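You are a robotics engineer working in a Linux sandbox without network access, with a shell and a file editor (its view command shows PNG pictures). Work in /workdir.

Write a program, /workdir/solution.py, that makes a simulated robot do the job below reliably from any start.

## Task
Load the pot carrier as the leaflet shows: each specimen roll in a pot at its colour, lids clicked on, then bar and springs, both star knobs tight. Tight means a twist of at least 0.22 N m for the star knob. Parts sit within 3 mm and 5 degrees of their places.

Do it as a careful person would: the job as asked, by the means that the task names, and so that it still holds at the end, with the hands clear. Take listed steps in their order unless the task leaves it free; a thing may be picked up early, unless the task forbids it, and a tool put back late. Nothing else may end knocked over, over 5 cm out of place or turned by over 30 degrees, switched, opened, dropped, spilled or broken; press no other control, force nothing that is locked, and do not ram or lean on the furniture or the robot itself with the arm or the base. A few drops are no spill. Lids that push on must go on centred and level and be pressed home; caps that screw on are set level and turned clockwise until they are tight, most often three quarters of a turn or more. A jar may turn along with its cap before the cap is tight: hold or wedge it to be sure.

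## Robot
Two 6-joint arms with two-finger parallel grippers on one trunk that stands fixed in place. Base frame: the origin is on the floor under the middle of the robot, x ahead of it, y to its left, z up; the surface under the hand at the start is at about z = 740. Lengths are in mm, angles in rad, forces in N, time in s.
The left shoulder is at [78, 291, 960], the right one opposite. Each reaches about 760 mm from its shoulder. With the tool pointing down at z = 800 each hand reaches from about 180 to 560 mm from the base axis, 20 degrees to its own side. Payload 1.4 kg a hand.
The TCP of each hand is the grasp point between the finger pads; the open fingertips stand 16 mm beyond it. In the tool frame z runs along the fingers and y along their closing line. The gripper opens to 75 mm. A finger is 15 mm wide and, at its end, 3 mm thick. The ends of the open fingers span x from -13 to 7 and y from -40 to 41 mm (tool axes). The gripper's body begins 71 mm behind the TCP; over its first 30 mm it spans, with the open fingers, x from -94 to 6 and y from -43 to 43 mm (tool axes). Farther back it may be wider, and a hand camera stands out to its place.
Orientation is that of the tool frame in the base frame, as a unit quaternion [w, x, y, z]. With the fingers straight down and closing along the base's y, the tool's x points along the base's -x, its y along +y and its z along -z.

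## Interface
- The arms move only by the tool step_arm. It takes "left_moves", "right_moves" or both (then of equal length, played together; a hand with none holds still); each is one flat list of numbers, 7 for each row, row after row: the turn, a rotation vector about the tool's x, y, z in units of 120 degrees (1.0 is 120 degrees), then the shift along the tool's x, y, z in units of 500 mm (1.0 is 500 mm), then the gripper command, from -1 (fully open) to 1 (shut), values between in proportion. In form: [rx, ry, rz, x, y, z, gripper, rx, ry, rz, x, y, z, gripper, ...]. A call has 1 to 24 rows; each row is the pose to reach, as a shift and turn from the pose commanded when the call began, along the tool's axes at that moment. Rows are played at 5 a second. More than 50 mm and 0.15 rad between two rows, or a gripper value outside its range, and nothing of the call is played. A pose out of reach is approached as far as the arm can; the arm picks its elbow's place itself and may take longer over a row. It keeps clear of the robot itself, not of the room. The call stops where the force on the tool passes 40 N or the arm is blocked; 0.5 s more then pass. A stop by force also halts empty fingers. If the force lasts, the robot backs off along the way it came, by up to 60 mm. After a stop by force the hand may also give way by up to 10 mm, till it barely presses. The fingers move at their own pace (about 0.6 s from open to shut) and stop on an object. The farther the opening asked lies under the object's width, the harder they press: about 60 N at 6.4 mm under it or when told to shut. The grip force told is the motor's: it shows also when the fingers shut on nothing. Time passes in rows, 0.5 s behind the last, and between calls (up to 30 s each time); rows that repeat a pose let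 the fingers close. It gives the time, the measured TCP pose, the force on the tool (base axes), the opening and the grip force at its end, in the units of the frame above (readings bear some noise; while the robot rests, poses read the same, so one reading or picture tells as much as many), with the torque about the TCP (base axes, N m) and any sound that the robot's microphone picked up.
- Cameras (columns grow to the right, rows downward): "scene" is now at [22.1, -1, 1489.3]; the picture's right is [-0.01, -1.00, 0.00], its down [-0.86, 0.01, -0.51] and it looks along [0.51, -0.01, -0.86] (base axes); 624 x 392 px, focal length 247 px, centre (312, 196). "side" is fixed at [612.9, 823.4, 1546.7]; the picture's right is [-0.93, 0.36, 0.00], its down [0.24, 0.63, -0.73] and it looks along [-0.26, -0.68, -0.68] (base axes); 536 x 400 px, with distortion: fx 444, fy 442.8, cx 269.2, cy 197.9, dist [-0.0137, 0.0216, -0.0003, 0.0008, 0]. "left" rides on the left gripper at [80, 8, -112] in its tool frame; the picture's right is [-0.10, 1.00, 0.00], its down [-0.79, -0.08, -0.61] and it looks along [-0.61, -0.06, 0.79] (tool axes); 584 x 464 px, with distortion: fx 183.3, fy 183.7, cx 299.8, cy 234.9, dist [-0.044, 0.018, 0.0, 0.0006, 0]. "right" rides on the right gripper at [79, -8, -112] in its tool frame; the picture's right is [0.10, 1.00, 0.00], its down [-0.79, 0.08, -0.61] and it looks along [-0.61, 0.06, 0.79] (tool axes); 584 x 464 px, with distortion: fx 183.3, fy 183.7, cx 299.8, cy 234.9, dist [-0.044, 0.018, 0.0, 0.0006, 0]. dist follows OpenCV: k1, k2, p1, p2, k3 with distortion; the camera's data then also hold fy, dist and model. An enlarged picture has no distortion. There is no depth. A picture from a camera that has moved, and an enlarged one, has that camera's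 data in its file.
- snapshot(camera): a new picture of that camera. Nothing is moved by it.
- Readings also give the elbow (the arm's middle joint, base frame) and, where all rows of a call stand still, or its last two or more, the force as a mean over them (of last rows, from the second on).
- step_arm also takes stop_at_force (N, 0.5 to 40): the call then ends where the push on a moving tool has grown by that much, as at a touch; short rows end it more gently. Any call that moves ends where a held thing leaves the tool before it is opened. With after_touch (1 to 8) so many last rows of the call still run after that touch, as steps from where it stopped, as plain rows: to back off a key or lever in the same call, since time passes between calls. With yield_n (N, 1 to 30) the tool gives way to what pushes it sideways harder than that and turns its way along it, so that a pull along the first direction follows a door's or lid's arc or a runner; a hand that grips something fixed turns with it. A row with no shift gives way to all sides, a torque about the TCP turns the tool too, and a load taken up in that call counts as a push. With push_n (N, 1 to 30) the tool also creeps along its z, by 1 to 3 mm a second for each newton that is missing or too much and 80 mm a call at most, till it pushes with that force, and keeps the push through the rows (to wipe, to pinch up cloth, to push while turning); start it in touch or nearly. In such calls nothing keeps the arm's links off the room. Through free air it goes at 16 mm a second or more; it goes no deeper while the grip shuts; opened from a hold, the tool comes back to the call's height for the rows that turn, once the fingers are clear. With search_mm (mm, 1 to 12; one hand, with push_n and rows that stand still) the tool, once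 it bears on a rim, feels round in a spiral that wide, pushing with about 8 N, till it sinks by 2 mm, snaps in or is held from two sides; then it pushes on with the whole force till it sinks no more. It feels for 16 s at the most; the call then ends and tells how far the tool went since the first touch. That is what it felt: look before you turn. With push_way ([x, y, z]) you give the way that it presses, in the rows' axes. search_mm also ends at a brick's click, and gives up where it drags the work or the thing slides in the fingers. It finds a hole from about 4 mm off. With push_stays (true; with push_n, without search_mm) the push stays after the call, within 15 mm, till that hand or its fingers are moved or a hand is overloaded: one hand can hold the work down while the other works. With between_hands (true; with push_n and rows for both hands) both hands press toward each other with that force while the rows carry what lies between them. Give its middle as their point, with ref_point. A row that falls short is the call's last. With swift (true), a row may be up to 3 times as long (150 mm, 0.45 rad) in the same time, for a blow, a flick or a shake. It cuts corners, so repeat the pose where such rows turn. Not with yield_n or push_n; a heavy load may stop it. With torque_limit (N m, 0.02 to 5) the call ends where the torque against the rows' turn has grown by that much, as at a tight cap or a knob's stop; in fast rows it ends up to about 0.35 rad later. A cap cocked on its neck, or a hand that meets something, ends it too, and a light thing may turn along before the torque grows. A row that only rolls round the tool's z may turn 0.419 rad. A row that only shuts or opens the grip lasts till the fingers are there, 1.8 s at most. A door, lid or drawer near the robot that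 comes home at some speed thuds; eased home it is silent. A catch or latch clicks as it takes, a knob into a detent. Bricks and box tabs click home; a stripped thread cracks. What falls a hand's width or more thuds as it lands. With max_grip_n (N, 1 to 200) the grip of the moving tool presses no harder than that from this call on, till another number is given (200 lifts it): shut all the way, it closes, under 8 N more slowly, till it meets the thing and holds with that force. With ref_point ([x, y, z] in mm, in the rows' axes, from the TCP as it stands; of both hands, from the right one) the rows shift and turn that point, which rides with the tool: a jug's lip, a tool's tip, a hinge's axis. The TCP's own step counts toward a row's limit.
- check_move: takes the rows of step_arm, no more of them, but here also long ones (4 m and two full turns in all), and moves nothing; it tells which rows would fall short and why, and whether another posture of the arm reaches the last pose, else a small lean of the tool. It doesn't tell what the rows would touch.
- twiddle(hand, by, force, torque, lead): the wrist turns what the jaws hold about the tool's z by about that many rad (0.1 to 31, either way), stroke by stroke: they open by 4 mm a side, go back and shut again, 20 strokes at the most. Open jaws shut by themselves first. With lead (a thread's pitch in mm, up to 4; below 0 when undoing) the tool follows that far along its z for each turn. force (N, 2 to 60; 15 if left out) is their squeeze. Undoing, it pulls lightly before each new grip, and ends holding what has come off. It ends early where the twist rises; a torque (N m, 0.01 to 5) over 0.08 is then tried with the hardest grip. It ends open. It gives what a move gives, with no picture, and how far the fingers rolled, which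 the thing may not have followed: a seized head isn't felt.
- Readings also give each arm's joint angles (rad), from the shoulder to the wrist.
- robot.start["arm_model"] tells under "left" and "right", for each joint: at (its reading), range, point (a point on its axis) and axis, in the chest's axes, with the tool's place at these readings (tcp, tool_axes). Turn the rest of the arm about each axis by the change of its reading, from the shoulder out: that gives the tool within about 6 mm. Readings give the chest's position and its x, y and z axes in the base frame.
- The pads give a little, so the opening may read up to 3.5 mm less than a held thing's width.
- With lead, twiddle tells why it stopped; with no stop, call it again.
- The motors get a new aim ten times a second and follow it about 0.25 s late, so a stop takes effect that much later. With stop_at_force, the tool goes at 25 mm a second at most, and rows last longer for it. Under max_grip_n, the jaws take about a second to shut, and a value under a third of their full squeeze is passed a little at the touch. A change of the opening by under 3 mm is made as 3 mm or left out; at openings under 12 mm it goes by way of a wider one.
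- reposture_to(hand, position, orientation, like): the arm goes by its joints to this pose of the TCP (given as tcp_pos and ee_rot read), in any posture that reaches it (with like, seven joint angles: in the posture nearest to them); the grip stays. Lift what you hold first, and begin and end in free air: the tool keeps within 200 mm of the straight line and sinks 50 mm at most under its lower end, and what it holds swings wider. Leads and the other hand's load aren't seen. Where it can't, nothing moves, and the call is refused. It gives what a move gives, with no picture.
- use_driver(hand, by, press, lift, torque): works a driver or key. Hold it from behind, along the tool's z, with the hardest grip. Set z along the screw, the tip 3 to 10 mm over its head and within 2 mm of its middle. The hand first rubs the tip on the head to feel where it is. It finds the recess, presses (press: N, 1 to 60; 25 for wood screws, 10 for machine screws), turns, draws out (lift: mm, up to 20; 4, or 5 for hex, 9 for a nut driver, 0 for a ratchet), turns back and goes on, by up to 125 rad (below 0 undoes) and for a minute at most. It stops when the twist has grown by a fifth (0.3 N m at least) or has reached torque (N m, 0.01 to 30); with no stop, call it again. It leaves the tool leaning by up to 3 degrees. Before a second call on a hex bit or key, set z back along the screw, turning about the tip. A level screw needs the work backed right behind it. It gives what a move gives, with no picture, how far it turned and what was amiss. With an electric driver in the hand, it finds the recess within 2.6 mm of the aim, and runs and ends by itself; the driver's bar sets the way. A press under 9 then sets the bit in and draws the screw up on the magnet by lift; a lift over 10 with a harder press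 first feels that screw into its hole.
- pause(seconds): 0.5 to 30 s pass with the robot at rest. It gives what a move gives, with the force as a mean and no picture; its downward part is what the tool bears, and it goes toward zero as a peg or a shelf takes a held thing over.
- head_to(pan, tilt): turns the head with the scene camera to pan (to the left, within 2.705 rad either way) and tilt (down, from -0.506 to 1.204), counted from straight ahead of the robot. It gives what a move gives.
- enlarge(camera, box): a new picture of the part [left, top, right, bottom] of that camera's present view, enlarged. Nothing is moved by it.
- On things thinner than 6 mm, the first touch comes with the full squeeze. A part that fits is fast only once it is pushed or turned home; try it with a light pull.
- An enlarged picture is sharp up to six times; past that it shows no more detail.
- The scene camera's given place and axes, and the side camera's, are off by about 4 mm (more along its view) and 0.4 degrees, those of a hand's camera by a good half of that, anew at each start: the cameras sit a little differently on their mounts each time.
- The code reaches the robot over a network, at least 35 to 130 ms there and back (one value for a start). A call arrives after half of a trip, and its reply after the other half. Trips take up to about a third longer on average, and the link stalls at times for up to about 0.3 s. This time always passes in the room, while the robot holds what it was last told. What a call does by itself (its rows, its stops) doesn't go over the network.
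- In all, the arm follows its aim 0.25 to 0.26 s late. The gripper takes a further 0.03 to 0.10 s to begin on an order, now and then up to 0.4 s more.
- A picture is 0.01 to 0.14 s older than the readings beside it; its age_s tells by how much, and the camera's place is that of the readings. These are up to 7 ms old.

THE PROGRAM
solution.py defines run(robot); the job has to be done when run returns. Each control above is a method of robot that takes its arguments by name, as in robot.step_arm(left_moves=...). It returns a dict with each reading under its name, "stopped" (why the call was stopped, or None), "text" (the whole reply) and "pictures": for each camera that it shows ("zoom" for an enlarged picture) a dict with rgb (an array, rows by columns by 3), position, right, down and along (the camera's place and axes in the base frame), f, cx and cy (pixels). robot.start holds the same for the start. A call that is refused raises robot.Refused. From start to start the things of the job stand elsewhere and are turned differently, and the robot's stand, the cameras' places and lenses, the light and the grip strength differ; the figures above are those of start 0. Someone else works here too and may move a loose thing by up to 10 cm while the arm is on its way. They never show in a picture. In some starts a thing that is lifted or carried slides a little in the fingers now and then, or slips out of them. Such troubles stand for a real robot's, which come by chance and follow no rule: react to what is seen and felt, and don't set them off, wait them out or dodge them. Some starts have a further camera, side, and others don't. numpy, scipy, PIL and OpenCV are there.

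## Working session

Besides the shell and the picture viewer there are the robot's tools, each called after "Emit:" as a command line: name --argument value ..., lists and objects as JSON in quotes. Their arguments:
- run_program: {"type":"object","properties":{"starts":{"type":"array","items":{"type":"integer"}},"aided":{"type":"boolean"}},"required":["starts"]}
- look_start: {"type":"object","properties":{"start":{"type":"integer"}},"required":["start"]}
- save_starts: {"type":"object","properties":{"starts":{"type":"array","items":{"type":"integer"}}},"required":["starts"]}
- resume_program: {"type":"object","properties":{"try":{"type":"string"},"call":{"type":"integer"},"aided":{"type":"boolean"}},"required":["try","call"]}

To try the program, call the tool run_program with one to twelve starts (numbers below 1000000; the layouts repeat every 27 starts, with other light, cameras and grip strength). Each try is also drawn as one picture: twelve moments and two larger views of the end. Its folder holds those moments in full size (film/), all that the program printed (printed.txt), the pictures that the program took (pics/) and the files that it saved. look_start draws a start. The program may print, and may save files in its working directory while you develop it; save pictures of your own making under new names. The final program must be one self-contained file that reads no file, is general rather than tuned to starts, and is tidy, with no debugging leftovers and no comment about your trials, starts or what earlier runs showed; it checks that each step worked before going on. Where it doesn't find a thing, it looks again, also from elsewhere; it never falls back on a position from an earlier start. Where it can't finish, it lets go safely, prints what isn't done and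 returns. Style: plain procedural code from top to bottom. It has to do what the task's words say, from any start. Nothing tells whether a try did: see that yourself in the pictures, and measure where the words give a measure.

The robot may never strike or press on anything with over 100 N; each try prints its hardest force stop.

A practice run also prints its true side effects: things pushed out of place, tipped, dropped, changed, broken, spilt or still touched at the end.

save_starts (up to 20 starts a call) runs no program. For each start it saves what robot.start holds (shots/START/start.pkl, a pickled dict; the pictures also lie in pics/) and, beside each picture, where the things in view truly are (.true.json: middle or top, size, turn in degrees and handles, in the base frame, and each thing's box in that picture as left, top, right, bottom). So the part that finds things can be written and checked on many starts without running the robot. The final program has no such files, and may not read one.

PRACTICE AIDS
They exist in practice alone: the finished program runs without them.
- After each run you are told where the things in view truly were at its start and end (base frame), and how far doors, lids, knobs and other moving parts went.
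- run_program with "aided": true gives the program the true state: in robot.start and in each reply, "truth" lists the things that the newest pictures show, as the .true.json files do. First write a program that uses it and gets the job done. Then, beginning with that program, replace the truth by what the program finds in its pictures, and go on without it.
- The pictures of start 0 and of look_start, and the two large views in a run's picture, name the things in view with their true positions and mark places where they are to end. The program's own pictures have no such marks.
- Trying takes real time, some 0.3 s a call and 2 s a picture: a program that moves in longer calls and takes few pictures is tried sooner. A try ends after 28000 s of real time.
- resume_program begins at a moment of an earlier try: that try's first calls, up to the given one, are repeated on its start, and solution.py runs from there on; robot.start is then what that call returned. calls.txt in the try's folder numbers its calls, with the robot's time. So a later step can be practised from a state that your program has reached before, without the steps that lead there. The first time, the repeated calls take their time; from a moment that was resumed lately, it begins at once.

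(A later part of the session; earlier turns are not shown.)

```bash
cd /workdir && ls && wc -l src/*.py
```

```text
build.py
dev
final_032.py
final_cand.py
lay.py
m.png
m0.png
m1.png
m2.png
mk.sh
pics
runs
shots
solution.py
src
src_bak10
src_bak11
src_bak12
src_bak7
src_bak9
src_ctx4
start0
   160 src/a_geometry.py
   136 src/b_models.py
   459 src/c_estimate.py
   228 src/d_search.py
   388 src/e_plan.py
   231 src/f_motion.py
   205 src/g_survey.py
   282 src/h_handle.py
   310 src/i_job.py
  2399 total
```

```bash
cd /workdir && cat src/e_plan.py
```

```text
# ----------------------------------------------------------------------------
# Planning: which hand takes a part how, and by which way it travels
# ----------------------------------------------------------------------------

MARGINS = (2, 4.5, 8, 14)  # clearances (mm) that are told apart
CROWDING = (np.inf, 3.0, 1.0, 0.3, 12.0)  # price of coming nearer than each; the last is for touching clutter
PAD = 10.0  # parts are held this far beyond the TCP
BACK_OFF = 42.0  # the open hand comes and goes by this much along its fingers
GRIP = {  # height of the pads on the part, opening of the hand, squeeze (N), mass (kg)
    "pot": (62.0, 60.0, 45, 0.16), "roll": (55.0, 46.0, 15, 0.005), "lid": (10.5, 67.0, 30, 0.02),
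    "spring": (13.5, 32.0, 15, 0.008), "knob": (18.5, 50.0, 50, 0.015), "bar": (10.0, 40.0, 60, 0.38),
}
OUTWARD, ANY_LEAN = range(0, 80, 5), range(-50, 80, 5)  # degrees by which the fingers may lean away from the robot
FINGERTIP = block((-7, 6), (-3, 3), [16.5])
KEEP_OUT = ((-200, -436, 0), (166, 436, 132))  # the robot's own platform, and the space under it

failed_holds = {}  # per part: the tool poses with which handling it went wrong


def note_clutter(heights):
    """Keep a map of foreign things for each margin; what has not been seen may hide something as high as a pot."""
    room["posts"] = apply(where("carrier"), block(POST_X, [0], [POST_TOP]))
    fine = cv2.resize(np.nan_to_num(heights, nan=SIZE["pot"][1]).astype(np.uint8), None, fx=CELL, fy=CELL, interpolation=cv2.INTER_NEAREST)
    room["clutter"] = np.array([np.zeros_like(fine)] + [cv2.dilate(fine, np.ones((2 * int(margin) + 5,) * 2, np.uint8))
                                                        for margin in MARGINS[1:]] + [cv2.dilate(fine, np.ones((5, 5), np.uint8))])


def relief(*without, with_pots=False):
    """Height maps (1 mm cells) of all that stands on the bench, one for each margin; with_pots counts the rings as filled."""
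    maps = room["clutter"].copy()
    solids = [(shift(z=TABLE), KEEP_OUT)]
    solids += [(where("carrier"), (x, 0, SIZE["lid"][0], PLATE_TOP, BAR_SEAT)) for x in RING_X if with_pots]
    solids += [(where(name), solid) for name in things if name not in without and things[name]["parent"] not in SIDE
               for solid in things[name]["solids"]]
    for layer, margin in zip(maps, MARGINS):
        drawn = np.zeros_like(layer)
        for corners in sorted((apply(frame, corners_of(solid, margin)) for frame, solid in solids), key=lambda c: c[:, 2].max()):
            hull = cv2.convexHull((8 * (corners[:, :2] - BENCH[0, 0]))[:, ::-1].round().astype(np.int32))
            cv2.fillConvexPoly(drawn, hull, int(np.clip(round(corners[:, 2].max() - TABLE), 0, 255)), shift=3)
        np.maximum(layer, drawn, out=layer)
    return maps


def skin(low, high, spacing):
    """Points on the faces of a box."""
    points = block(*[np.linspace(a, b, int(np.ceil((b - a) / spacing)) + 1) for a, b in zip(low, high)])
    return points[np.any(np.isclose(points, low) | np.isclose(points, high), 1)]


def hand_points(hand, opening):
    """Points on the fingers, and on the body, wrist and camera of a hand, in its tool frame."""
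    finger = []
    for z in (16, 11, 6, 0, -7, -14, -22, -30, -38, -46, -52, -62):
        low, high, thick = (np.interp(-z, -FINGER[:, 0], FINGER[:, column]) for column in (1, 2, 3))
        ring = skin((low, 0, z - 1), (high, thick, z + 1), 7 if z > -25 else 11)
        finger.append(ring[np.isclose(ring[:, 2], z + 1) & (np.isclose(ring[:, 0], low) | np.isclose(ring[:, 0], high)
                                                            | np.isclose(ring[:, 1], 0) | np.isclose(ring[:, 1], thick))] - UP)
    finger = np.vstack(finger) + [0, opening / 2, 0]
    lens = np.array([89, 9 * SIDE[hand], -127])
    wrist = np.vstack([circle(radius, z, -44, count=14) for radius, z in
                       ((33, -100), (33, -120), (48, -140), (50, -166), (45, -195), (45, -222), (45, -250))])
    stalk = np.vstack([skin(place - 9, place + 9, 18) for place in np.linspace([-5, 0, -135], lens, 6)])
    body = np.vstack([skin((-96, -45, -88), (8, 45, -60), 14), skin(lens - 17, lens + 17, 9), stalk, wrist])
    return np.vstack([finger, finger * [1, -1, 1], body])


def held_points(hand):
    """Points on whatever a hand holds, in its tool frame; a tall part counts as longer, for it may slide down."""
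    points = [np.zeros((0, 3))]
    for name, thing in things.items():
        if thing["parent"] == hand and thing["kind"] in SIZE:
            radius, height = SIZE[thing["kind"]]
            foot = -8 if height > 30 else 0
            rings = [(r, z) for r in np.arange(radius, 0, -7) for z in (foot, height)] + [(radius, z) for z in np.arange(foot + 10, height, 10)]
            surface = (skin(*thing["solids"][0], 7) if thing["kind"] == "bar"
                       else np.vstack([circle(r, z, count=int(r) + 1) for r, z in rings]))
            points.append(apply(inverse(where(hand)) @ where(name), surface))
    return np.vstack(points)


def cells_under(maps, points):
    """Where these points lie in a flattened height map."""
    rows, columns = (np.clip(points[..., axis] - BENCH[0, 0, axis] + 0.5, 0, maps.shape[axis + 1] - 1).astype(np.int32) for axis in (0, 1))
    return rows * maps.shape[2] + columns


def crowding(maps, tools, points):
    """For each tool pose, the price of how near these points on the tool come to other things."""
    tools, price = np.asarray(tools, np.float32), np.zeros(len(tools))
    placed = points.astype(np.float32) @ tools[:, :3, :3].transpose(0, 2, 1) + tools[:, None, :3, 3]
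    cells = cells_under(maps, placed)
    for layer, charge in zip(maps, CROWDING):
        hit = np.any(layer.ravel()[cells] > np.minimum(placed[..., 2] - TABLE, 255), 1)
        price[hit] = np.maximum(price[hit], charge)
    return price


def elbow_room(hand, tools):
    """How much nearer (mm) the hand may come to the arm's own shoulder in these poses, and the wrist to the thin posts."""
    places = tools[..., :2, :] @ [[0, 89], [0, 0], [0, -127], [1, 1]] - shoulder(hand)[:2, None]
    spare = np.min(np.linalg.norm(places, axis=-2) - (148, 108))
    wrist, along = tools[..., :3, :] @ [-44, 0, -166, 1], tools[..., :3, 2]
    if "posts" in room and wrist[..., 2].min() < TABLE + POST_TOP + 100:
        outward = unit((wrist - shoulder(hand)) * [1, 1, 0])
        link = 74 * unit(outward * np.sum(outward * along, -1, keepdims=True) + along * UP)
        spine = wrist + np.array([50 * along, 25 * along, 0 * link, -link / 2, -link, -link - 35 * outward, -link - 70 * outward])
        gaps = np.maximum(spine[..., None, :] - room["posts"], [-np.inf, -np.inf, 0])
        spare = min(spare, np.linalg.norm(gaps, axis=-1).min() - 38)
    return spare


def strain(hand, tool):
    """Price of a tool pose for the arm: it rises towards the joint stops, the stretched arm and the shoulder."""
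    q = joints_for(hand, tool)
    spare = -1 if q is None else joint_room(q - value((hand, "offset")))
    if spare < 0.04 or q[2] < STRAIGHT + 0.16 or elbow_room(hand, tool) < 10:
        return np.inf
    return 4 * max(0.3 - spare, 0) + 4 * max(STRAIGHT + 0.65 - q[2], 0) + 30 * max(STRAIGHT + LEAST_BEND - q[2], 0)


def pinch(point, yaw, lean, cant=0.0):
    """The tool pose that has this point between its pads."""
    return hand_pose(point, yaw, lean, cant) @ shift(z=-PAD)


def grip_prices(hand, maps, tools, opening, rise):
    """Price of coming to each of these poses along the fingers and of leaving it upwards (or the reverse)."""
    ways = np.array([[tool, tool @ shift(z=-BACK_OFF / 3), tool @ shift(z=-BACK_OFF / 1.5), tool @ shift(z=-BACK_OFF),
                      shift(z=rise / 2) @ tool, shift(z=rise) @ tool] for tool in tools])
    price = np.array([strain(hand, way[0]) for way in ways], float)
    for index in np.flatnonzero(np.isfinite(price)):
        price[index] = max(price[index], strain(hand, ways[index, 3]), strain(hand, ways[index, 5]))
    points = hand_points(hand, opening)
    for stage in range(ways.shape[1]):
        alive = np.flatnonzero(np.isfinite(price))
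        if len(alive):
            price[alive] += crowding(maps, ways[alive, stage], points) * (0.5 if stage == 0 else 0.15)
    return price


def grip_pose(kind, frame, yaw, lean):
    """The tool pose for holding a round part: the fingers close square to its axis, and their tips stay off the bench."""
    if abs(frame[2, 2]) < 0.95:
        yaw += wrap(2 * (np.arctan2(frame[1, 2], frame[0, 2]) - yaw)) / 2
    far = max(lean - 0.96, 0) if kind == "pot" and frame[2, 2] > 0.95 else 0  # by the rim, to keep the camera off the bench
    tool = pinch(apply(frame, [0, 0, GRIP[kind][0] + 40 * far]), yaw, lean) @ shift(z=-10 * far)
    return shift(z=max(TABLE + 2.5 - apply(tool, FINGERTIP)[:, 2].min(), 0)) @ tool


def grips_at(maps, kind, frame, rise, hands=tuple(SIDE), leans=OUTWARD):
    """The ways to hold a round part in a pose: per hand and angle of the part in it, the least price, its yaw and its lean."""
    options, axis = {}, frame[:3, 2]
    for hand in hands:
        ahead = bearing(hand, frame[:3, 3])
        yaws = ahead + np.radians(np.arange(-108, 109, 12)) if abs(axis[2]) > 0.95 else np.arctan2(axis[1], axis[0]) + np.array([0, np.pi])
        for lean in np.radians(leans):
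            prices = grip_prices(hand, maps, [grip_pose(kind, frame, yaw, lean) for yaw in yaws], GRIP[kind][1], rise)
            for yaw, price in zip(yaws, prices + 0.25 * wrap(yaws - ahead) ** 2 + 0.8 * lean**2):
                tilt = np.arctan2(axis @ turn(2, yaw)[:, 0], axis[2]) if axis[2] < 0.95 else 0
                key = hand, 5 * round(np.degrees(wrap(lean + tilt)) / 5)
                if price < options.get(key, (np.inf,))[0]:
                    options[key] = price, yaw, lean
    return options


def mistrust(name, tool):
    """Extra price of a tool pose that is turned much like one that has failed with this part."""
    return 1.5 * sum(np.trace(tool[:3, :3].T @ other[:3, :3]) > 2.975 for other in failed_holds.get(name, []))


def cheapest(options):
    return min(options.values(), default=(np.inf,))[0]


def best_carry(taking, leaving):
    """The cheapest (price, hand, yaw and lean for taking, yaw and the part's tilt for leaving) that suits both ends."""
    both = [(price + leaving[hand, angle][0], hand, (yaw, lean), (leaving[hand, angle][1], angle - np.degrees(leaving[hand, angle][2])))
            for (hand, angle), (price, yaw, lean) in taking.items() if (hand, angle) in leaving]
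    return min(both, default=(np.inf, None, None, None))


def stopovers(maps, kind, hands):
    """A few places among the parts, handy for these hands, with room to set down one more."""
    space = 4 * cv2.distanceTransform((maps[1:].max(0)[::4, ::4] == 0).astype(np.uint8), cv2.DIST_L2, 5)
    places, chosen = apply(where("carrier"), block(range(-390, 391, 30), range(-180, 61, 30), [0])), []
    free = sample_at(space, (places[:, 1::-1] - BENCH[0, 0, ::-1]) / 4)
    awkward = [sum((distance_from(hand, place) - 400) ** 2 for hand in hands) ** 0.5 for place in places] - 3 * np.minimum(free, 70)
    for index in np.argsort(awkward):
        if free[index] > SIZE[kind][0] + 16 and all(np.linalg.norm(places[index] - other) > 55 for other in chosen):
            chosen.append(places[index])
    return chosen[:6]


def plan_carry(name, goal, rise):
    """How to take a round part towards its goal: price, hand, yaw and lean, and a pose to set it down in on the way (or None)."""
    kind, maps, fallen = things[name]["kind"], relief(name), tilt_of(name) > 18
    leans = ANY_LEAN if fallen else OUTWARD
    taking = {key: (price + mistrust(name, grip_pose(kind, where(name), yaw, lean)), yaw, lean)
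              for key, (price, yaw, lean) in grips_at(maps, kind, where(name), 12, leans=leans).items()}
    blindness = 35 if kind == "lid" else 12  # at a great lean the camera sees little of the goal, and a lid only edge on
    leaving = {key: (price + blindness * max(lean - 0.65, 0), yaw, lean)
               for key, (price, yaw, lean) in grips_at(maps, kind, pose(position=goal), rise).items()}
    plans = [(*best_carry(taking, leaving)[:3], None)]
    if taking and leaving and plans[0][0] > cheapest(taking) + cheapest(leaving) + 3.5:
        hands = {min(taking, key=taking.get)[0], min(leaving, key=leaving.get)[0]}
        for place in stopovers(maps, kind, hands):
            standing = grips_at(maps, kind, resting(kind, place), 12, hands, leans)
            stops = [(standing, best_carry(standing, leaving)[0])]
            for yaw in bearing(min(hands), place) + np.radians(range(0, 360, 90) if fallen else []):
                lying = grips_at(maps, kind, resting(kind, place, yaw, 90), 12, hands, leans)
                stops.append((lying, min(best_carry(lying, leaving)[0], best_carry(lying, standing)[0] + stops[0][1] + 2) + 2))
            for options, onward in stops:
                price, hand, take, leave = best_carry(taking, options)
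                plans.append((price + onward + 2, hand, take, leave and resting(kind, place, *leave)))
    return min(plans, key=lambda plan: plan[0])


def lifted(hand, tool, rise, back=0.0):
    """Joint angles for a tool pose raised, and drawn in towards the shoulder by at least this much, to stay in reach."""
    inward = unit((shoulder(hand) - tool[:3, 3])[:2])
    for distance in np.arange(back, 260, 10):
        moved = shift(*(distance * inward), rise) @ tool
        if strain(hand, moved) < 2:
            return joints_for(hand, moved)
    return None


def between(first, second, step):
    """Joint angles on the straight way from first to second, about step mm apart at the hand."""
    count = int(np.ceil(np.linalg.norm((second - first) * [520, 480, 400, 280, 250, 200]) / step)) + 1
    return np.linspace(first, second, count + 1)[1:]


def plan_way(hand, start, goal, opening):
    """The corners, in joint angles, of a low way between two poses that keeps the hand and its load clear."""
    maps, points = relief(), np.vstack([hand_points(hand, opening), held_points(hand)])
    ends = [tool_pose(hand, q) for q in (start, goal)]
    best = np.inf, None
    least = min(end[2, 3] for end in ends)
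    if not arms[hand]["load"]:  # an empty hand passes over any part, wherever that may have got to
        least = max(least, TABLE + 95 - min((points @ end[2, :3]).min() for end in ends))
    for swung, back, level in itertools.product((None, 0, 1), (0, 70, 140), np.arange(least, max(least + 1, 1140), 18)):
        corners = [q if level <= end[2, 3] and not back else lifted(hand, end, max(level - end[2, 3], 0), back)
                   for q, end in zip((start, goal), ends)]
        if any(corner is None for corner in corners):
            continue
        swing = [] if swung is None else [np.r_[corners[1 - swung][0], corners[swung][1:]]]  # in the posture of one end
        corners = [start, corners[0], *swing, corners[1], goal]
        price = level / 2000 + back / 500 + 0.25 * len(swing)
        for number in (*range(1, len(corners) - 1), 0):
            if price < best[0]:
                way = np.array([tool_pose(hand, q) for q in between(corners[number], corners[number + 1], 9)])
                from_ends = np.min([np.linalg.norm(way[:, :3, 3] - end[:3, 3], axis=1) for end in ends], 0)
                charge = np.minimum(crowding(maps, way, points), 100) * np.clip(from_ends / 30, 0.02, 1)
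                price += charge.max() * (4 if 0 < number < len(corners) - 2 else 1) + 50 * (elbow_room(hand, way) < 0)
        best = min(best, (price, corners), key=lambda way: way[0])
    return best


def plan_low_way(hand, goal):
    """Tool poses that carry a load round other things rather than over them, so that it has not far to fall; or None."""
    start, maps = where(hand), relief()
    points, ends = np.vstack([hand_points(hand, arms[hand]["opening"]), held_points(hand)]), np.array([start[:2, 3], goal[:2, 3]])
    first, last = (turn(2, -bearing(hand, end[:3, 3])) @ end[:3, :3] for end in (start, goal))
    twist, tools = vector_of(first.T @ last), []
    places = np.vstack([ends, block(*[np.arange(low - 150, high + 150, 10) for low, high in np.sort(ends, 0).T])])
    for place in places:
        distances = np.linalg.norm(place - ends, axis=1) + 1e-6
        tool = pose(turn(2, bearing(hand, place)) @ first @ rotation_of(twist * distances[0] / distances.sum()), [*place, 0])
        placed, layer = apply(tool, points), maps[np.searchsorted((10, 20, 35), distances.min())]
        tools.append(shift(z=TABLE + np.max(np.maximum(layer.ravel()[cells_under(maps, placed)], 14) - placed[:, 2])) @ tool)
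    levels, depth = np.array(tools)[:, 2, 3], (places - where("carrier")[:2, 3]) @ where("carrier")[:2, 1]
    prices = 1 + (levels - levels.min()) / 10 + 8 * (depth < BENCH_FRONT + 15) + [strain(hand, tool) for tool in tools]
    pairs = KDTree(places).query_pairs(23, output_type="ndarray")
    costs = (np.linalg.norm(places[pairs[:, 0]] - places[pairs[:, 1]], axis=1) + 0.1) * prices[pairs].mean(1)
    totals, onward = dijkstra(csr_matrix((costs, pairs.T), shape=(len(places),) * 2), False, 1, True)
    if not np.isfinite(totals[0]):
        return None
    nodes = [0]
    while nodes[-1] != 1:
        nodes.append(onward[nodes[-1]])
    run = np.r_[0, np.cumsum(np.linalg.norm(np.diff(places[nodes], axis=0), axis=1))]
    needed = np.maximum(levels[nodes], np.r_[start[2, 3], np.zeros(len(nodes) - 2), goal[2, 3]])
    eased = np.max(needed - 1.5 * np.maximum(np.abs(run[:, None] - run) - 24, 0), 1)
    corners = [start, *[shift(z=level - levels[node]) @ tools[node] for node, level in zip(nodes, eased)], goal]
    way = [tool for pair in zip(corners, corners[1:]) for tool in poses_between(*pair, 12, 0.08)]
    return [*way, goal] if all(np.isfinite(strain(hand, tool)) for tool in way[1:]) else None


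def touch_options(maps, point, hands=tuple(SIDE), swings=(0,)):
    """Prices, hands and tool poses for putting the shut fingertips on a point from above."""
    options = []
    for hand in hands:
        tools = []
        for swing, tilt, roll in np.radians(block(swings, range(0, 71, 5), range(-135, 136, 45))):
            rotation = turn(2, bearing(hand, point) + swing) @ turn(1, -tilt) @ POINT_DOWN @ turn(2, roll)
            share = np.exp(-2 * (FINGERTIP - FINGERTIP.mean(0)) @ rotation[2])
            tools.append(pose(rotation, point - rotation @ (share @ FINGERTIP / share.sum())))
        prices = grip_prices(hand, maps, [shift(z=3) @ tool for tool in tools], 0, 20)
        options += [(price, hand, tool) for price, tool in zip(prices, tools) if np.isfinite(price)]
    return options


def drag_ways(maps, hand, start):
    """The best few shifts of a lid over the bench, priced by what is in the way and by how easily it is taken at the end."""
    inward, ways = np.r_[unit((shoulder(hand) - start)[:2]), 0], []
    for angle, length in itertools.product(np.radians(range(-120, 121, 20)), (40, 70, 100, 130, 170)):
        way = length * turn(2, angle) @ inward
        price = crowding(maps, [shift(*(start + share * way)) for share in np.linspace(0.2, 1, 9)], circle(SIZE["lid"][0], 1)).max()
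        if np.isfinite(price):
            price += cheapest(grips_at(maps, "lid", on_bench(start + way), 12, [hand], range(10, 41, 5)))
            ways.append((price + 0.3 * abs(angle) + length / 200, way))
    return sorted(ways, key=lambda entry: entry[0])[:5]


def plan_drag(name, limit):
    """How to draw a lid to where it can be taken: the hand, its pose on the lid, and the shift; None if no way is under a price.

    The flat of a finger holds best, and best of all when it is hooked over the lid's trailing edge."""
    maps, start = relief(name), on_bench(middle_of(name))[:3, 3]
    hand, best = nearer_hand(start), (limit, None)
    ways, fingers = drag_ways(relief(name, with_pots=True), hand, start), hand_points(hand, 0)
    for (way_price, way), (behind, charge) in itertools.product(ways, ((35, 0), (18, 1.0), (4, 1.6))):
        point = start - behind * unit(way) + SIZE["lid"][1] * UP
        for price, _, tool in touch_options(maps, point, [hand], range(-60, 61, 15)) if way_price + charge < best[0] else []:
            price += way_price + charge + 2 * abs(tool[2, 0]) + 0.7 * (1 + unit(tool[:2, 2]) @ unit(way[:2])) + mistrust(name, tool)
            if price < best[0]:
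                moving = poses_between(shift(z=-3) @ tool, shift(*(way - 3 * UP)) @ tool, 10)
                price += crowding(maps, moving, fingers).max() + max(strain(hand, stage) for stage in moving[len(moving) // 3:])
                price += np.inf if elbow_room(hand, np.array(moving)) < 10 else 0
                best = min(best, (price, (hand, tool, way)), key=lambda plan: plan[0])
    if DEBUG: log('   drag plan', round(best[0], 2), best[1] and (best[1][2], 'behind', round((start - apply(best[1][1], [0, 0, 16])) @ unit(best[1][2])), 'tilt', np.degrees(np.arccos(-best[1][1][2, 2])).round(), np.degrees(joints_for(hand, best[1][1])).round()))
    return best[1]


def bar_grip(flip, lean):
    """The tool pose for taking the lying bar; its far finger keeps to the middle of the gap before the carrier."""
    frame = where("bar")
    frame = frame if frame[:3, 0] @ where("carrier")[:3, 0] > 0 else frame @ pose(turn(2, np.pi))
    gap = solid_distance(things["carrier"]["solids"][-1], apply(inverse(where("carrier")), frame[:3, 3])) - SIZE["bar"][0]
    aside = max(GRIP["bar"][1] / 2 - SIZE["bar"][0] - max(gap - 3, 3) / 2, 0)
    return frame @ pinch([0, -aside, GRIP["bar"][0]], flip, lean)


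def over_posts(height, cant, flip):
    """A pose of the bar on the posts' line, its top rolled towards the robot."""
    return where("carrier") @ shift(z=height) @ pose(turn(0, cant) @ turn(2, flip))


def plan_bar():
    """The hand, the way round and the lean by which the bar gets over the posts with the least cant."""
    lying, bare, best = relief("bar"), relief("bar"), (np.inf, None)
    for layer, margin in zip(lying, MARGINS):
        layer[layer <= PLATE_TOP + margin + 1] = 0
    cants = np.radians(np.arange(0, 16))
    for hand, flip, lean in itertools.product(SIDE, (0, np.pi), np.radians(np.arange(-28, 45, 4))):
        grip = pinch(GRIP["bar"][0] * UP, 0, lean)
        taking = grip_prices(hand, lying, [bar_grip(flip, lean)], GRIP["bar"][1], 12)[0]
        leaving = grip_prices(hand, bare, [over_posts(BAR_SEAT, cant, flip) @ grip for cant in cants], GRIP["bar"][1], POST_TOP + 4 - BAR_SEAT)
        price = taking + leaving + 30 * cants + 2 * lean**2 + mistrust("bar", bar_grip(flip, lean))
        best = min(best, (price.min(), (hand, flip, lean, cants[price.argmin()])), key=lambda plan: plan[0])
    if DEBUG: log('bar plan', round(best[0], 2), best[1] and (best[1][0], np.degrees(best[1][1:])))
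    require(best[1], "the bar is out of reach")
    return best[1]


def easy_run(prices, limit):
    """The first and the last index of the run of prices under a limit that holds the lowest."""
    first = last = prices.argmin()
    while first > 0 and prices[first - 1] < limit:
        first -= 1
    while last < len(prices) - 1 and prices[last + 1] < limit:
        last += 1
    return first, last


def plan_strokes(name):
    """The hand and the lean that can turn a knob on its post farthest, and the least and the greatest yaw."""
    maps, point, plans = relief(name), where(name)[:3, 3] + GRIP["knob"][0] * UP, []
    for hand, lean in itertools.product(SIDE, np.radians(np.arange(0, 66, 5))):
        yaws = bearing(hand, point) + np.radians(np.arange(-108, 109, 9))
        prices = grip_prices(hand, maps, [pinch(point, yaw, lean) for yaw in yaws], GRIP["knob"][1], 8)
        if np.isfinite(prices.min()):
            first, last = easy_run(prices, max(prices.min() + 0.7, 1.2))
            plans.append((prices.min() + lean - (yaws[last] - yaws[first]), hand, lean, yaws[first], yaws[last]))
    require(plans, f"the {name} is out of reach")
    if DEBUG: log('stroke plan', round(min(plans)[0], 2), min(plans)[1], np.degrees(min(plans)[2:]))
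    return min(plans)[1:]
```

```bash
cd /workdir && cat src/h_handle.py
```

```text
# ----------------------------------------------------------------------------
# Taking a part, setting it down, pressing and turning it
# ----------------------------------------------------------------------------

ASIDE = np.vstack([np.zeros((2, 3)), circle(1.2, 0, count=6)[[0, 3, 1, 4, 2, 5]], circle(2.3, 0, count=8)[[0, 4, 2, 6, 1, 5, 3, 7]]])
SLIDING = np.array([0.3, 0.05, 0.8, 0, 0.015, 0])  # how a part may shift in the fingers
SLIPS = {  # how far (mm) it may slide at once, and by what angles (degrees) it may swing
    "pot": (18, (8, 16, 25, 35)), "roll": (18, (8, 16, 25)), "lid": (8, (8,)),
    "spring": (8, (8, 16)), "knob": (8, (8,)), "bar": (8, (2, 4, 7, 11)),
}
TIGHT = 0.5  # N m as read, which leaves more than the 0.22 asked for after the joints' friction


def look_at(hand, name, *places):
    """Look at a part, and at further places, from a hand; returns the pictures, and how well the part shows in them."""
    radius, height = SIZE[things[name]["kind"]]
    ends = [apply(where(name), [0, 0, z]) for z in (0, height)]
    views, support = look(hand, [*ends, *places], 120 if name == "bar" else radius + 16)
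    return views, support[name]


def look_from_head_at(name):
    return look_from_head([middle_of(name)], 190 if name == "bar" else 80)[1][name]


def expect(hand, name):
    """Look at a part, and break off if it has got away; a loose one has to be in sight of the hand or the head."""
    support = look_at(hand, name)[1]
    if name in loose() and support[0] < 0.25:
        support = look_from_head_at(name)
    if name in loose() and not (shows(support) and support[0] > 0.2):
        lose(name)
    require(name in things and shows(support), f"the {name} is not where it was")


def check_side(hand, name):
    """Break off if a lid lies the other way up than believed; its hollow side shows a dark wall inside the far rim."""
    view = picture(hand, box_around(picture(hand), [middle_of(name)], 45))
    camera = camera_frame(view)[0]
    top = on_bench(middle_of(name), np.arctan2(*(middle_of(name) - camera[:3, 3])[1::-1])) @ shift(z=middle_of(name)[2] + 8 - TABLE)
    arcs = np.array([circle(radius, 0)[np.arange(-7, 8)] for radius in (19.5, 21, 24, 25)])
    light = 1 - sample_at(channel(view, "dark"), to_pixels(view, apply(inverse(camera) @ top, arcs)))
    ratio = np.median(light[:2].sum(0) / light[2:].sum(0))
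    if DEBUG: log('   side', round(ratio, 2))
    if (ratio < 0.68) != (tilt_of(name) > 90):
        put(name, None, where(name) @ pose(turn(0, np.pi), SIZE["lid"][1] * UP), ON_TABLE)
        raise RuntimeError(f"the {name} lies the other way up")


def come_over(hand, name, tool_for, opening):
    """Bring the hand above a pose and then to it, looking at the part each time."""
    use(hand)
    arms[hand]["asked"] = opening
    lowest = apply(tool_for(), hand_points(hand, opening))[:, 2].min()
    travel(hand, lifted(hand, tool_for(), max(TABLE + 100 - lowest, 25)))
    if name in loose():
        unsettle(name, 2)
    expect(hand, name)
    watch_bench()
    slide(hand, tool_for(), 12)
    expect(hand, name)


def take_hold(hand, name):
    """Note that a part now rides in a hand: midway between the pads, and square to them."""
    tool, kind = where(hand), things[name]["kind"]
    across = tool[:3, 1]
    along = unit(np.cross(across, where(name)[:3, 2]))
    axes = np.array([along, across, np.cross(along, across)]).T
    pads = apply(tool, [0, 0, PAD])
    frame = pose(axes, pads + axes @ (axes.T @ (where(name)[:3, 3] - pads) * [1, 0, 1]))
    if not is_raised(name):
        things[name]["home"] = at_rest(kind, frame)
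    put(name, hand, inverse(tool) @ frame, [0.6, 0.7 if kind == "knob" else 0.25, 0.6, 0.006, 0.015, 0.008 * (kind == "bar")])
    arms[hand]["load"] = GRIP[kind][3]


def holds(hand, name):
    return abs(arms[hand]["opening"] - 2 * SIZE[things[name]["kind"]][0] + 1.5) < 5


def open_hand(hand, opening):
    """Stop bearing and pushing, then open."""
    arms[hand]["load"] = 0.0
    drive(hand, [arms[hand]["goal"]], free=False)
    set_grip(hand, opening)


def let_go(hand, name, parent, frame, sigmas):
    """Open the hand and draw it back, and note where the part is left."""
    open_hand(hand, GRIP[things[name]["kind"]][1])
    put(name, parent, inverse(where(parent)) @ frame, sigmas)
    slide(hand, where(hand) @ shift(z=-BACK_OFF))


def pick(hand, name, tool_for):
    """Take a part off the bench; the hold counts as failed until the part has got where it is to go."""
    kind = things[name]["kind"]
    failed_holds.setdefault(name, []).append(tool_for())
    come_over(hand, name, lambda: tool_for() @ shift(z=-BACK_OFF), GRIP[kind][1])
    if kind == "lid" and lies_flat(name):
        check_side(hand, name)
    settle(hand, tool_for() @ shift(z=-(16 if kind == "bar" else BACK_OFF)), 0.7 if kind == "bar" else 2.0)
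    slide(hand, tool_for(), free=False)
    require(miss(hand, tool_for()) < 7, f"the fingers did not get round the {name}")
    look_at(hand, name)
    if kind != "bar":
        settle(hand, tool_for(), 1.0)
    set_grip(hand, 0, max_grip_n=GRIP[kind][2])
    require(holds(hand, name), f"the fingers missed the {name}")
    take_hold(hand, name)
    slide(hand, shift(z=14) @ where(hand), 4)
    require(holds(hand, name), f"the {name} slipped out of the hand")
    if DEBUG: sabotage(hand, name)


def carrying(hand, name, frame):
    """The tool pose that puts the held part at a pose."""
    return frame @ inverse(where(name)) @ where(hand)


def yaw_prices(hand, name, place, rise):
    """Yaws at which a held round part could be stood at a place, and their prices."""
    offsets = np.radians(np.arange(-108, 109, 6))
    yaws = bearing(hand, place) + offsets
    tools = [carrying(hand, name, pose(turn(2, yaw), place + 2 * UP)) for yaw in yaws]
    prices = grip_prices(hand, relief(), tools, GRIP[things[name]["kind"]][1], rise - 2) + 0.25 * offsets**2
    if DEBUG: log('   yaw', round(np.degrees(offsets[prices.argmin()])), round(prices.min(), 2))
    require(np.isfinite(prices.min()), f"the {name} cannot be set down as it is held")
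    return yaws, prices


def plan_return(hand, name):
    """A pose on the bench to leave a held part in: where it was taken, or elsewhere if it lies too differently in the fingers now."""
    kind, maps, frames = things[name]["kind"], relief(), [things[name]["home"]]
    if kind != "bar":
        frames += [resting(kind, place, bearing(hand, place) + yaw, tilt) for place in stopovers(maps, kind, [hand])
                   for yaw in np.radians(range(0, 360, 30)) for tilt in (0, 90)]
    prices = grip_prices(hand, maps, [carrying(hand, name, frame) for frame in frames], GRIP[kind][1], 12)
    prices[1:] += [2 + 6 * (frame[2, 2] < 0.9) + np.linalg.norm(frame[:2, 3] - where(name)[:2, 3]) / 200 for frame in frames[1:]]
    return frames[prices.argmin()]


def slips(hand, name):
    """The moves, in its own frame, by which a held part may have slid along its axis and swung about the pads."""
    pads = shift(*apply(inverse(where(name)) @ where(hand), [0, 0, PAD]) * [1, 0, 1])
    farthest, swings = SLIPS[things[name]["kind"]]
    return [pads @ pose(turn(1, swing)) @ inverse(pads) @ shift(z=-length)
            for swing in np.radians([0, *swings, *np.negative(swings)]) for length in np.arange(-3.5, farthest, 3.5)]


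def look_at_held(hand, name, place):
    """See how a part lies in the fingers, and the place where it is to go; of the long bar, the head sees the ends."""
    for _ in range(3):
        if not holds(hand, name):
            return
        loosen(name, SLIDING / 2)
        views, support = look_at(hand, name, place)
        if name == "bar":
            views, supports = zip(*[look_from_head([apply(where("carrier"), [0.6 * x, -20, 110])], 110) for x in POST_X])
            support = np.min([support[name] for support in supports], 0)
        if DEBUG: log('   in hand', np.round(support, 2), value(name)[:3], np.degrees(value(name)[3:]))
        if support[1] > 0.8 or not refit(views, name, slips(hand, name), [1.0, 0.1, 1.5, 0.003, 0.02 if name == "bar" else 0.05, 0]):
            return


def line_up(hand, name, frame_for, height):
    """Hold a part at this height over its place, judged by looking at both."""
    tool_for = lambda: carrying(hand, name, shift(z=height) @ frame_for())
    for _ in range(3):
        if np.linalg.norm(vector_of(where(hand)[:3, :3].T @ tool_for()[:3, :3])) > 0.12:
            price = grip_prices(hand, relief(), [carrying(hand, name, frame_for())], GRIP[things[name]["kind"]][1], height)[0]
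            require(price < 6, f"the {name} has swung too far in the fingers")
        settle(hand, tool_for())
        look_at_held(hand, name, apply(frame_for(), [0, 0, height]))
        if miss(hand, tool_for()) < 1.5:
            break


def bring_over(hand, name, frame_for, height):
    """Carry a held part to this height over its place."""
    carry(hand, lifted(hand, carrying(hand, name, shift(z=height) @ frame_for()), 16))
    loosen(name, SLIDING)
    look_at_held(hand, name, apply(frame_for(), [0, 0, height]))
    require(holds(hand, name), f"the {name} slipped out of the hand")


def height_over(name, frame):
    """How far a part is above a pose; of the bar, its higher end."""
    ends = block(POST_X if name == "bar" else [0], [0], [0])
    return np.max(apply(where(name), ends)[:, 2] - apply(frame, ends)[:, 2])


def insert(hand, name, frame_for, rim, push=1.5):
    """Bring a held part over its place and lower it past a rim of this height; where it catches, try a little aside."""
    bring_over(hand, name, frame_for, rim + 4)
    for number, aside in enumerate(ASIDE):
        if number % 4 == 0 or number == 1:
            line_up(hand, name, frame_for, rim + 4)
        tool = shift(*aside) @ carrying(hand, name, frame_for())
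        settle(hand, shift(z=rim + 4) @ tool, 0.6)
        if not holds(hand, name):
            return  # it has slipped out right over its place; a look will tell whether it went in
        slide(hand, shift(z=rim - 8) @ tool, 3, free=False)
        if DEBUG: log('   peck', number, rim, (where(name) - frame_for())[:3, 3])
        if height_over(name, frame_for()) < rim - 2.5:
            slide(hand, tool, 4, free=False)
            drive(hand, [arms[hand]["goal"]], free=False, push=push)
            if DEBUG: log('   down', (where(name) - frame_for())[:3, 3])
            down = height_over(name, frame_for()) < (2.5 if rim < 10 else 4)
            if (down and np.linalg.norm((where(name) - frame_for())[:2, 3]) < 6) or not holds(hand, name):
                return
        slide(hand, shift(z=rim + 4) @ tool, 4, free=False)
    raise RuntimeError(f"the {name} does not go in")


def set_down(hand, name, frame):
    """Put a held part down on the bench in a pose."""
    bring_over(hand, name, lambda: frame, 6)
    settle(hand, carrying(hand, name, shift(z=6) @ frame), 1.5)
    slide(hand, carrying(hand, name, shift(z=-1) @ frame), 3, free=False)
    drive(hand, [arms[hand]["goal"]], free=False, push=1)
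    let_go(hand, name, None, at_rest(things[name]["kind"], where(name)), np.zeros(6))
    unsettle(name, 2)
    expect(hand, name)


def press_home(hand, snaps):
    """Push down harder and harder, unless the hand slides off; returns whether more than this number of snaps have been heard."""
    push, start = 0, where(hand)
    while push < 33 and link["snaps"] == snaps and np.linalg.norm((where(hand) - start)[:2, 3]) < 6.5:
        push += 3
        if drive(hand, [arms[hand]["goal"]], free=False, push=push)["stopped"]:
            push = 0
            break
        if DEBUG: log('   push', push, link['reply'][hand + '_wrist_force'], (forward(hand, arms[hand]['q']) - forward(hand, arms[hand]['goal']))[:3, 3])
    for lighter in range(push - 8, -8, -8):
        drive(hand, [arms[hand]["goal"]], free=False, push=max(lighter, 0))
    return link["snaps"] > snaps


def touch(hand, name, tool):
    """Put the shut fingertips on a part, at a pose given for where the part is now believed to be."""
    offset = tool[:3, 3] - where(name)[:3, 3]
    tool_for = lambda height: pose(tool[:3, :3], where(name)[:3, 3] + offset + height * UP)
    come_over(hand, name, lambda: tool_for(12), 0)
    settle(hand, tool_for(5), 1.2)
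    slide(hand, tool_for(-1), 3, free=False)
    drive(hand, [arms[hand]["goal"]], free=False, push=2)


def lift_off(hand):
    """Stop pushing and raise the hand a little."""
    drive(hand, [arms[hand]["goal"]], free=False)
    slide(hand, shift(z=25) @ where(hand))


def drag(name, hand, tool, way):
    """Draw a lid over the bench with the fingertips."""
    failed_holds.setdefault(name, []).append(tool)
    touch(hand, name, tool)
    start = where(hand)
    slide(hand, shift(*way) @ start, 5, free=False, push=2)
    if DEBUG: log('   dragged', (where(hand) - start)[:3, 3], 'tip', apply(start, [0, 0, 16]) - where(name)[:3, 3])
    put(name, None, shift(*0.95 * (where(hand) - start)[:2, 3]) @ where(name), ON_TABLE * 10)
    lift_off(hand)
    expect(hand, name)
    if DEBUG: log('   lid off by', value(name)[:2])
    failed_holds[name].pop()


def turn_clockwise(hand, tool_at, yaw, last):
    """Turn a gripped knob from one yaw to another, in short steps once it resists; returns whether it is tight."""
    step, twists = 0.12, [0, 0]
    while yaw > last and min(twists[-2:]) < TIGHT:
        yaws = np.linspace(yaw, max(yaw - step, last), int(np.ceil(step / 0.125)) + 1)[1:]
        reply = follow(hand, [tool_at(stage) for stage in yaws], free=False, push=1.5)
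        require(not reply["stopped"], "the hand was stopped while turning a knob")
        yaw, twists = yaws[-1], [*twists, reply[hand + "_moment"][2]]
        step = 0.3 if twists[-1] < 0.17 else 0.07 if twists[-1] < TIGHT else 0.01
    if DEBUG: log('   twists', np.array(twists[2:]), arms[hand]['opening'], exerted(hand))
    return min(twists[-2:]) >= TIGHT
```

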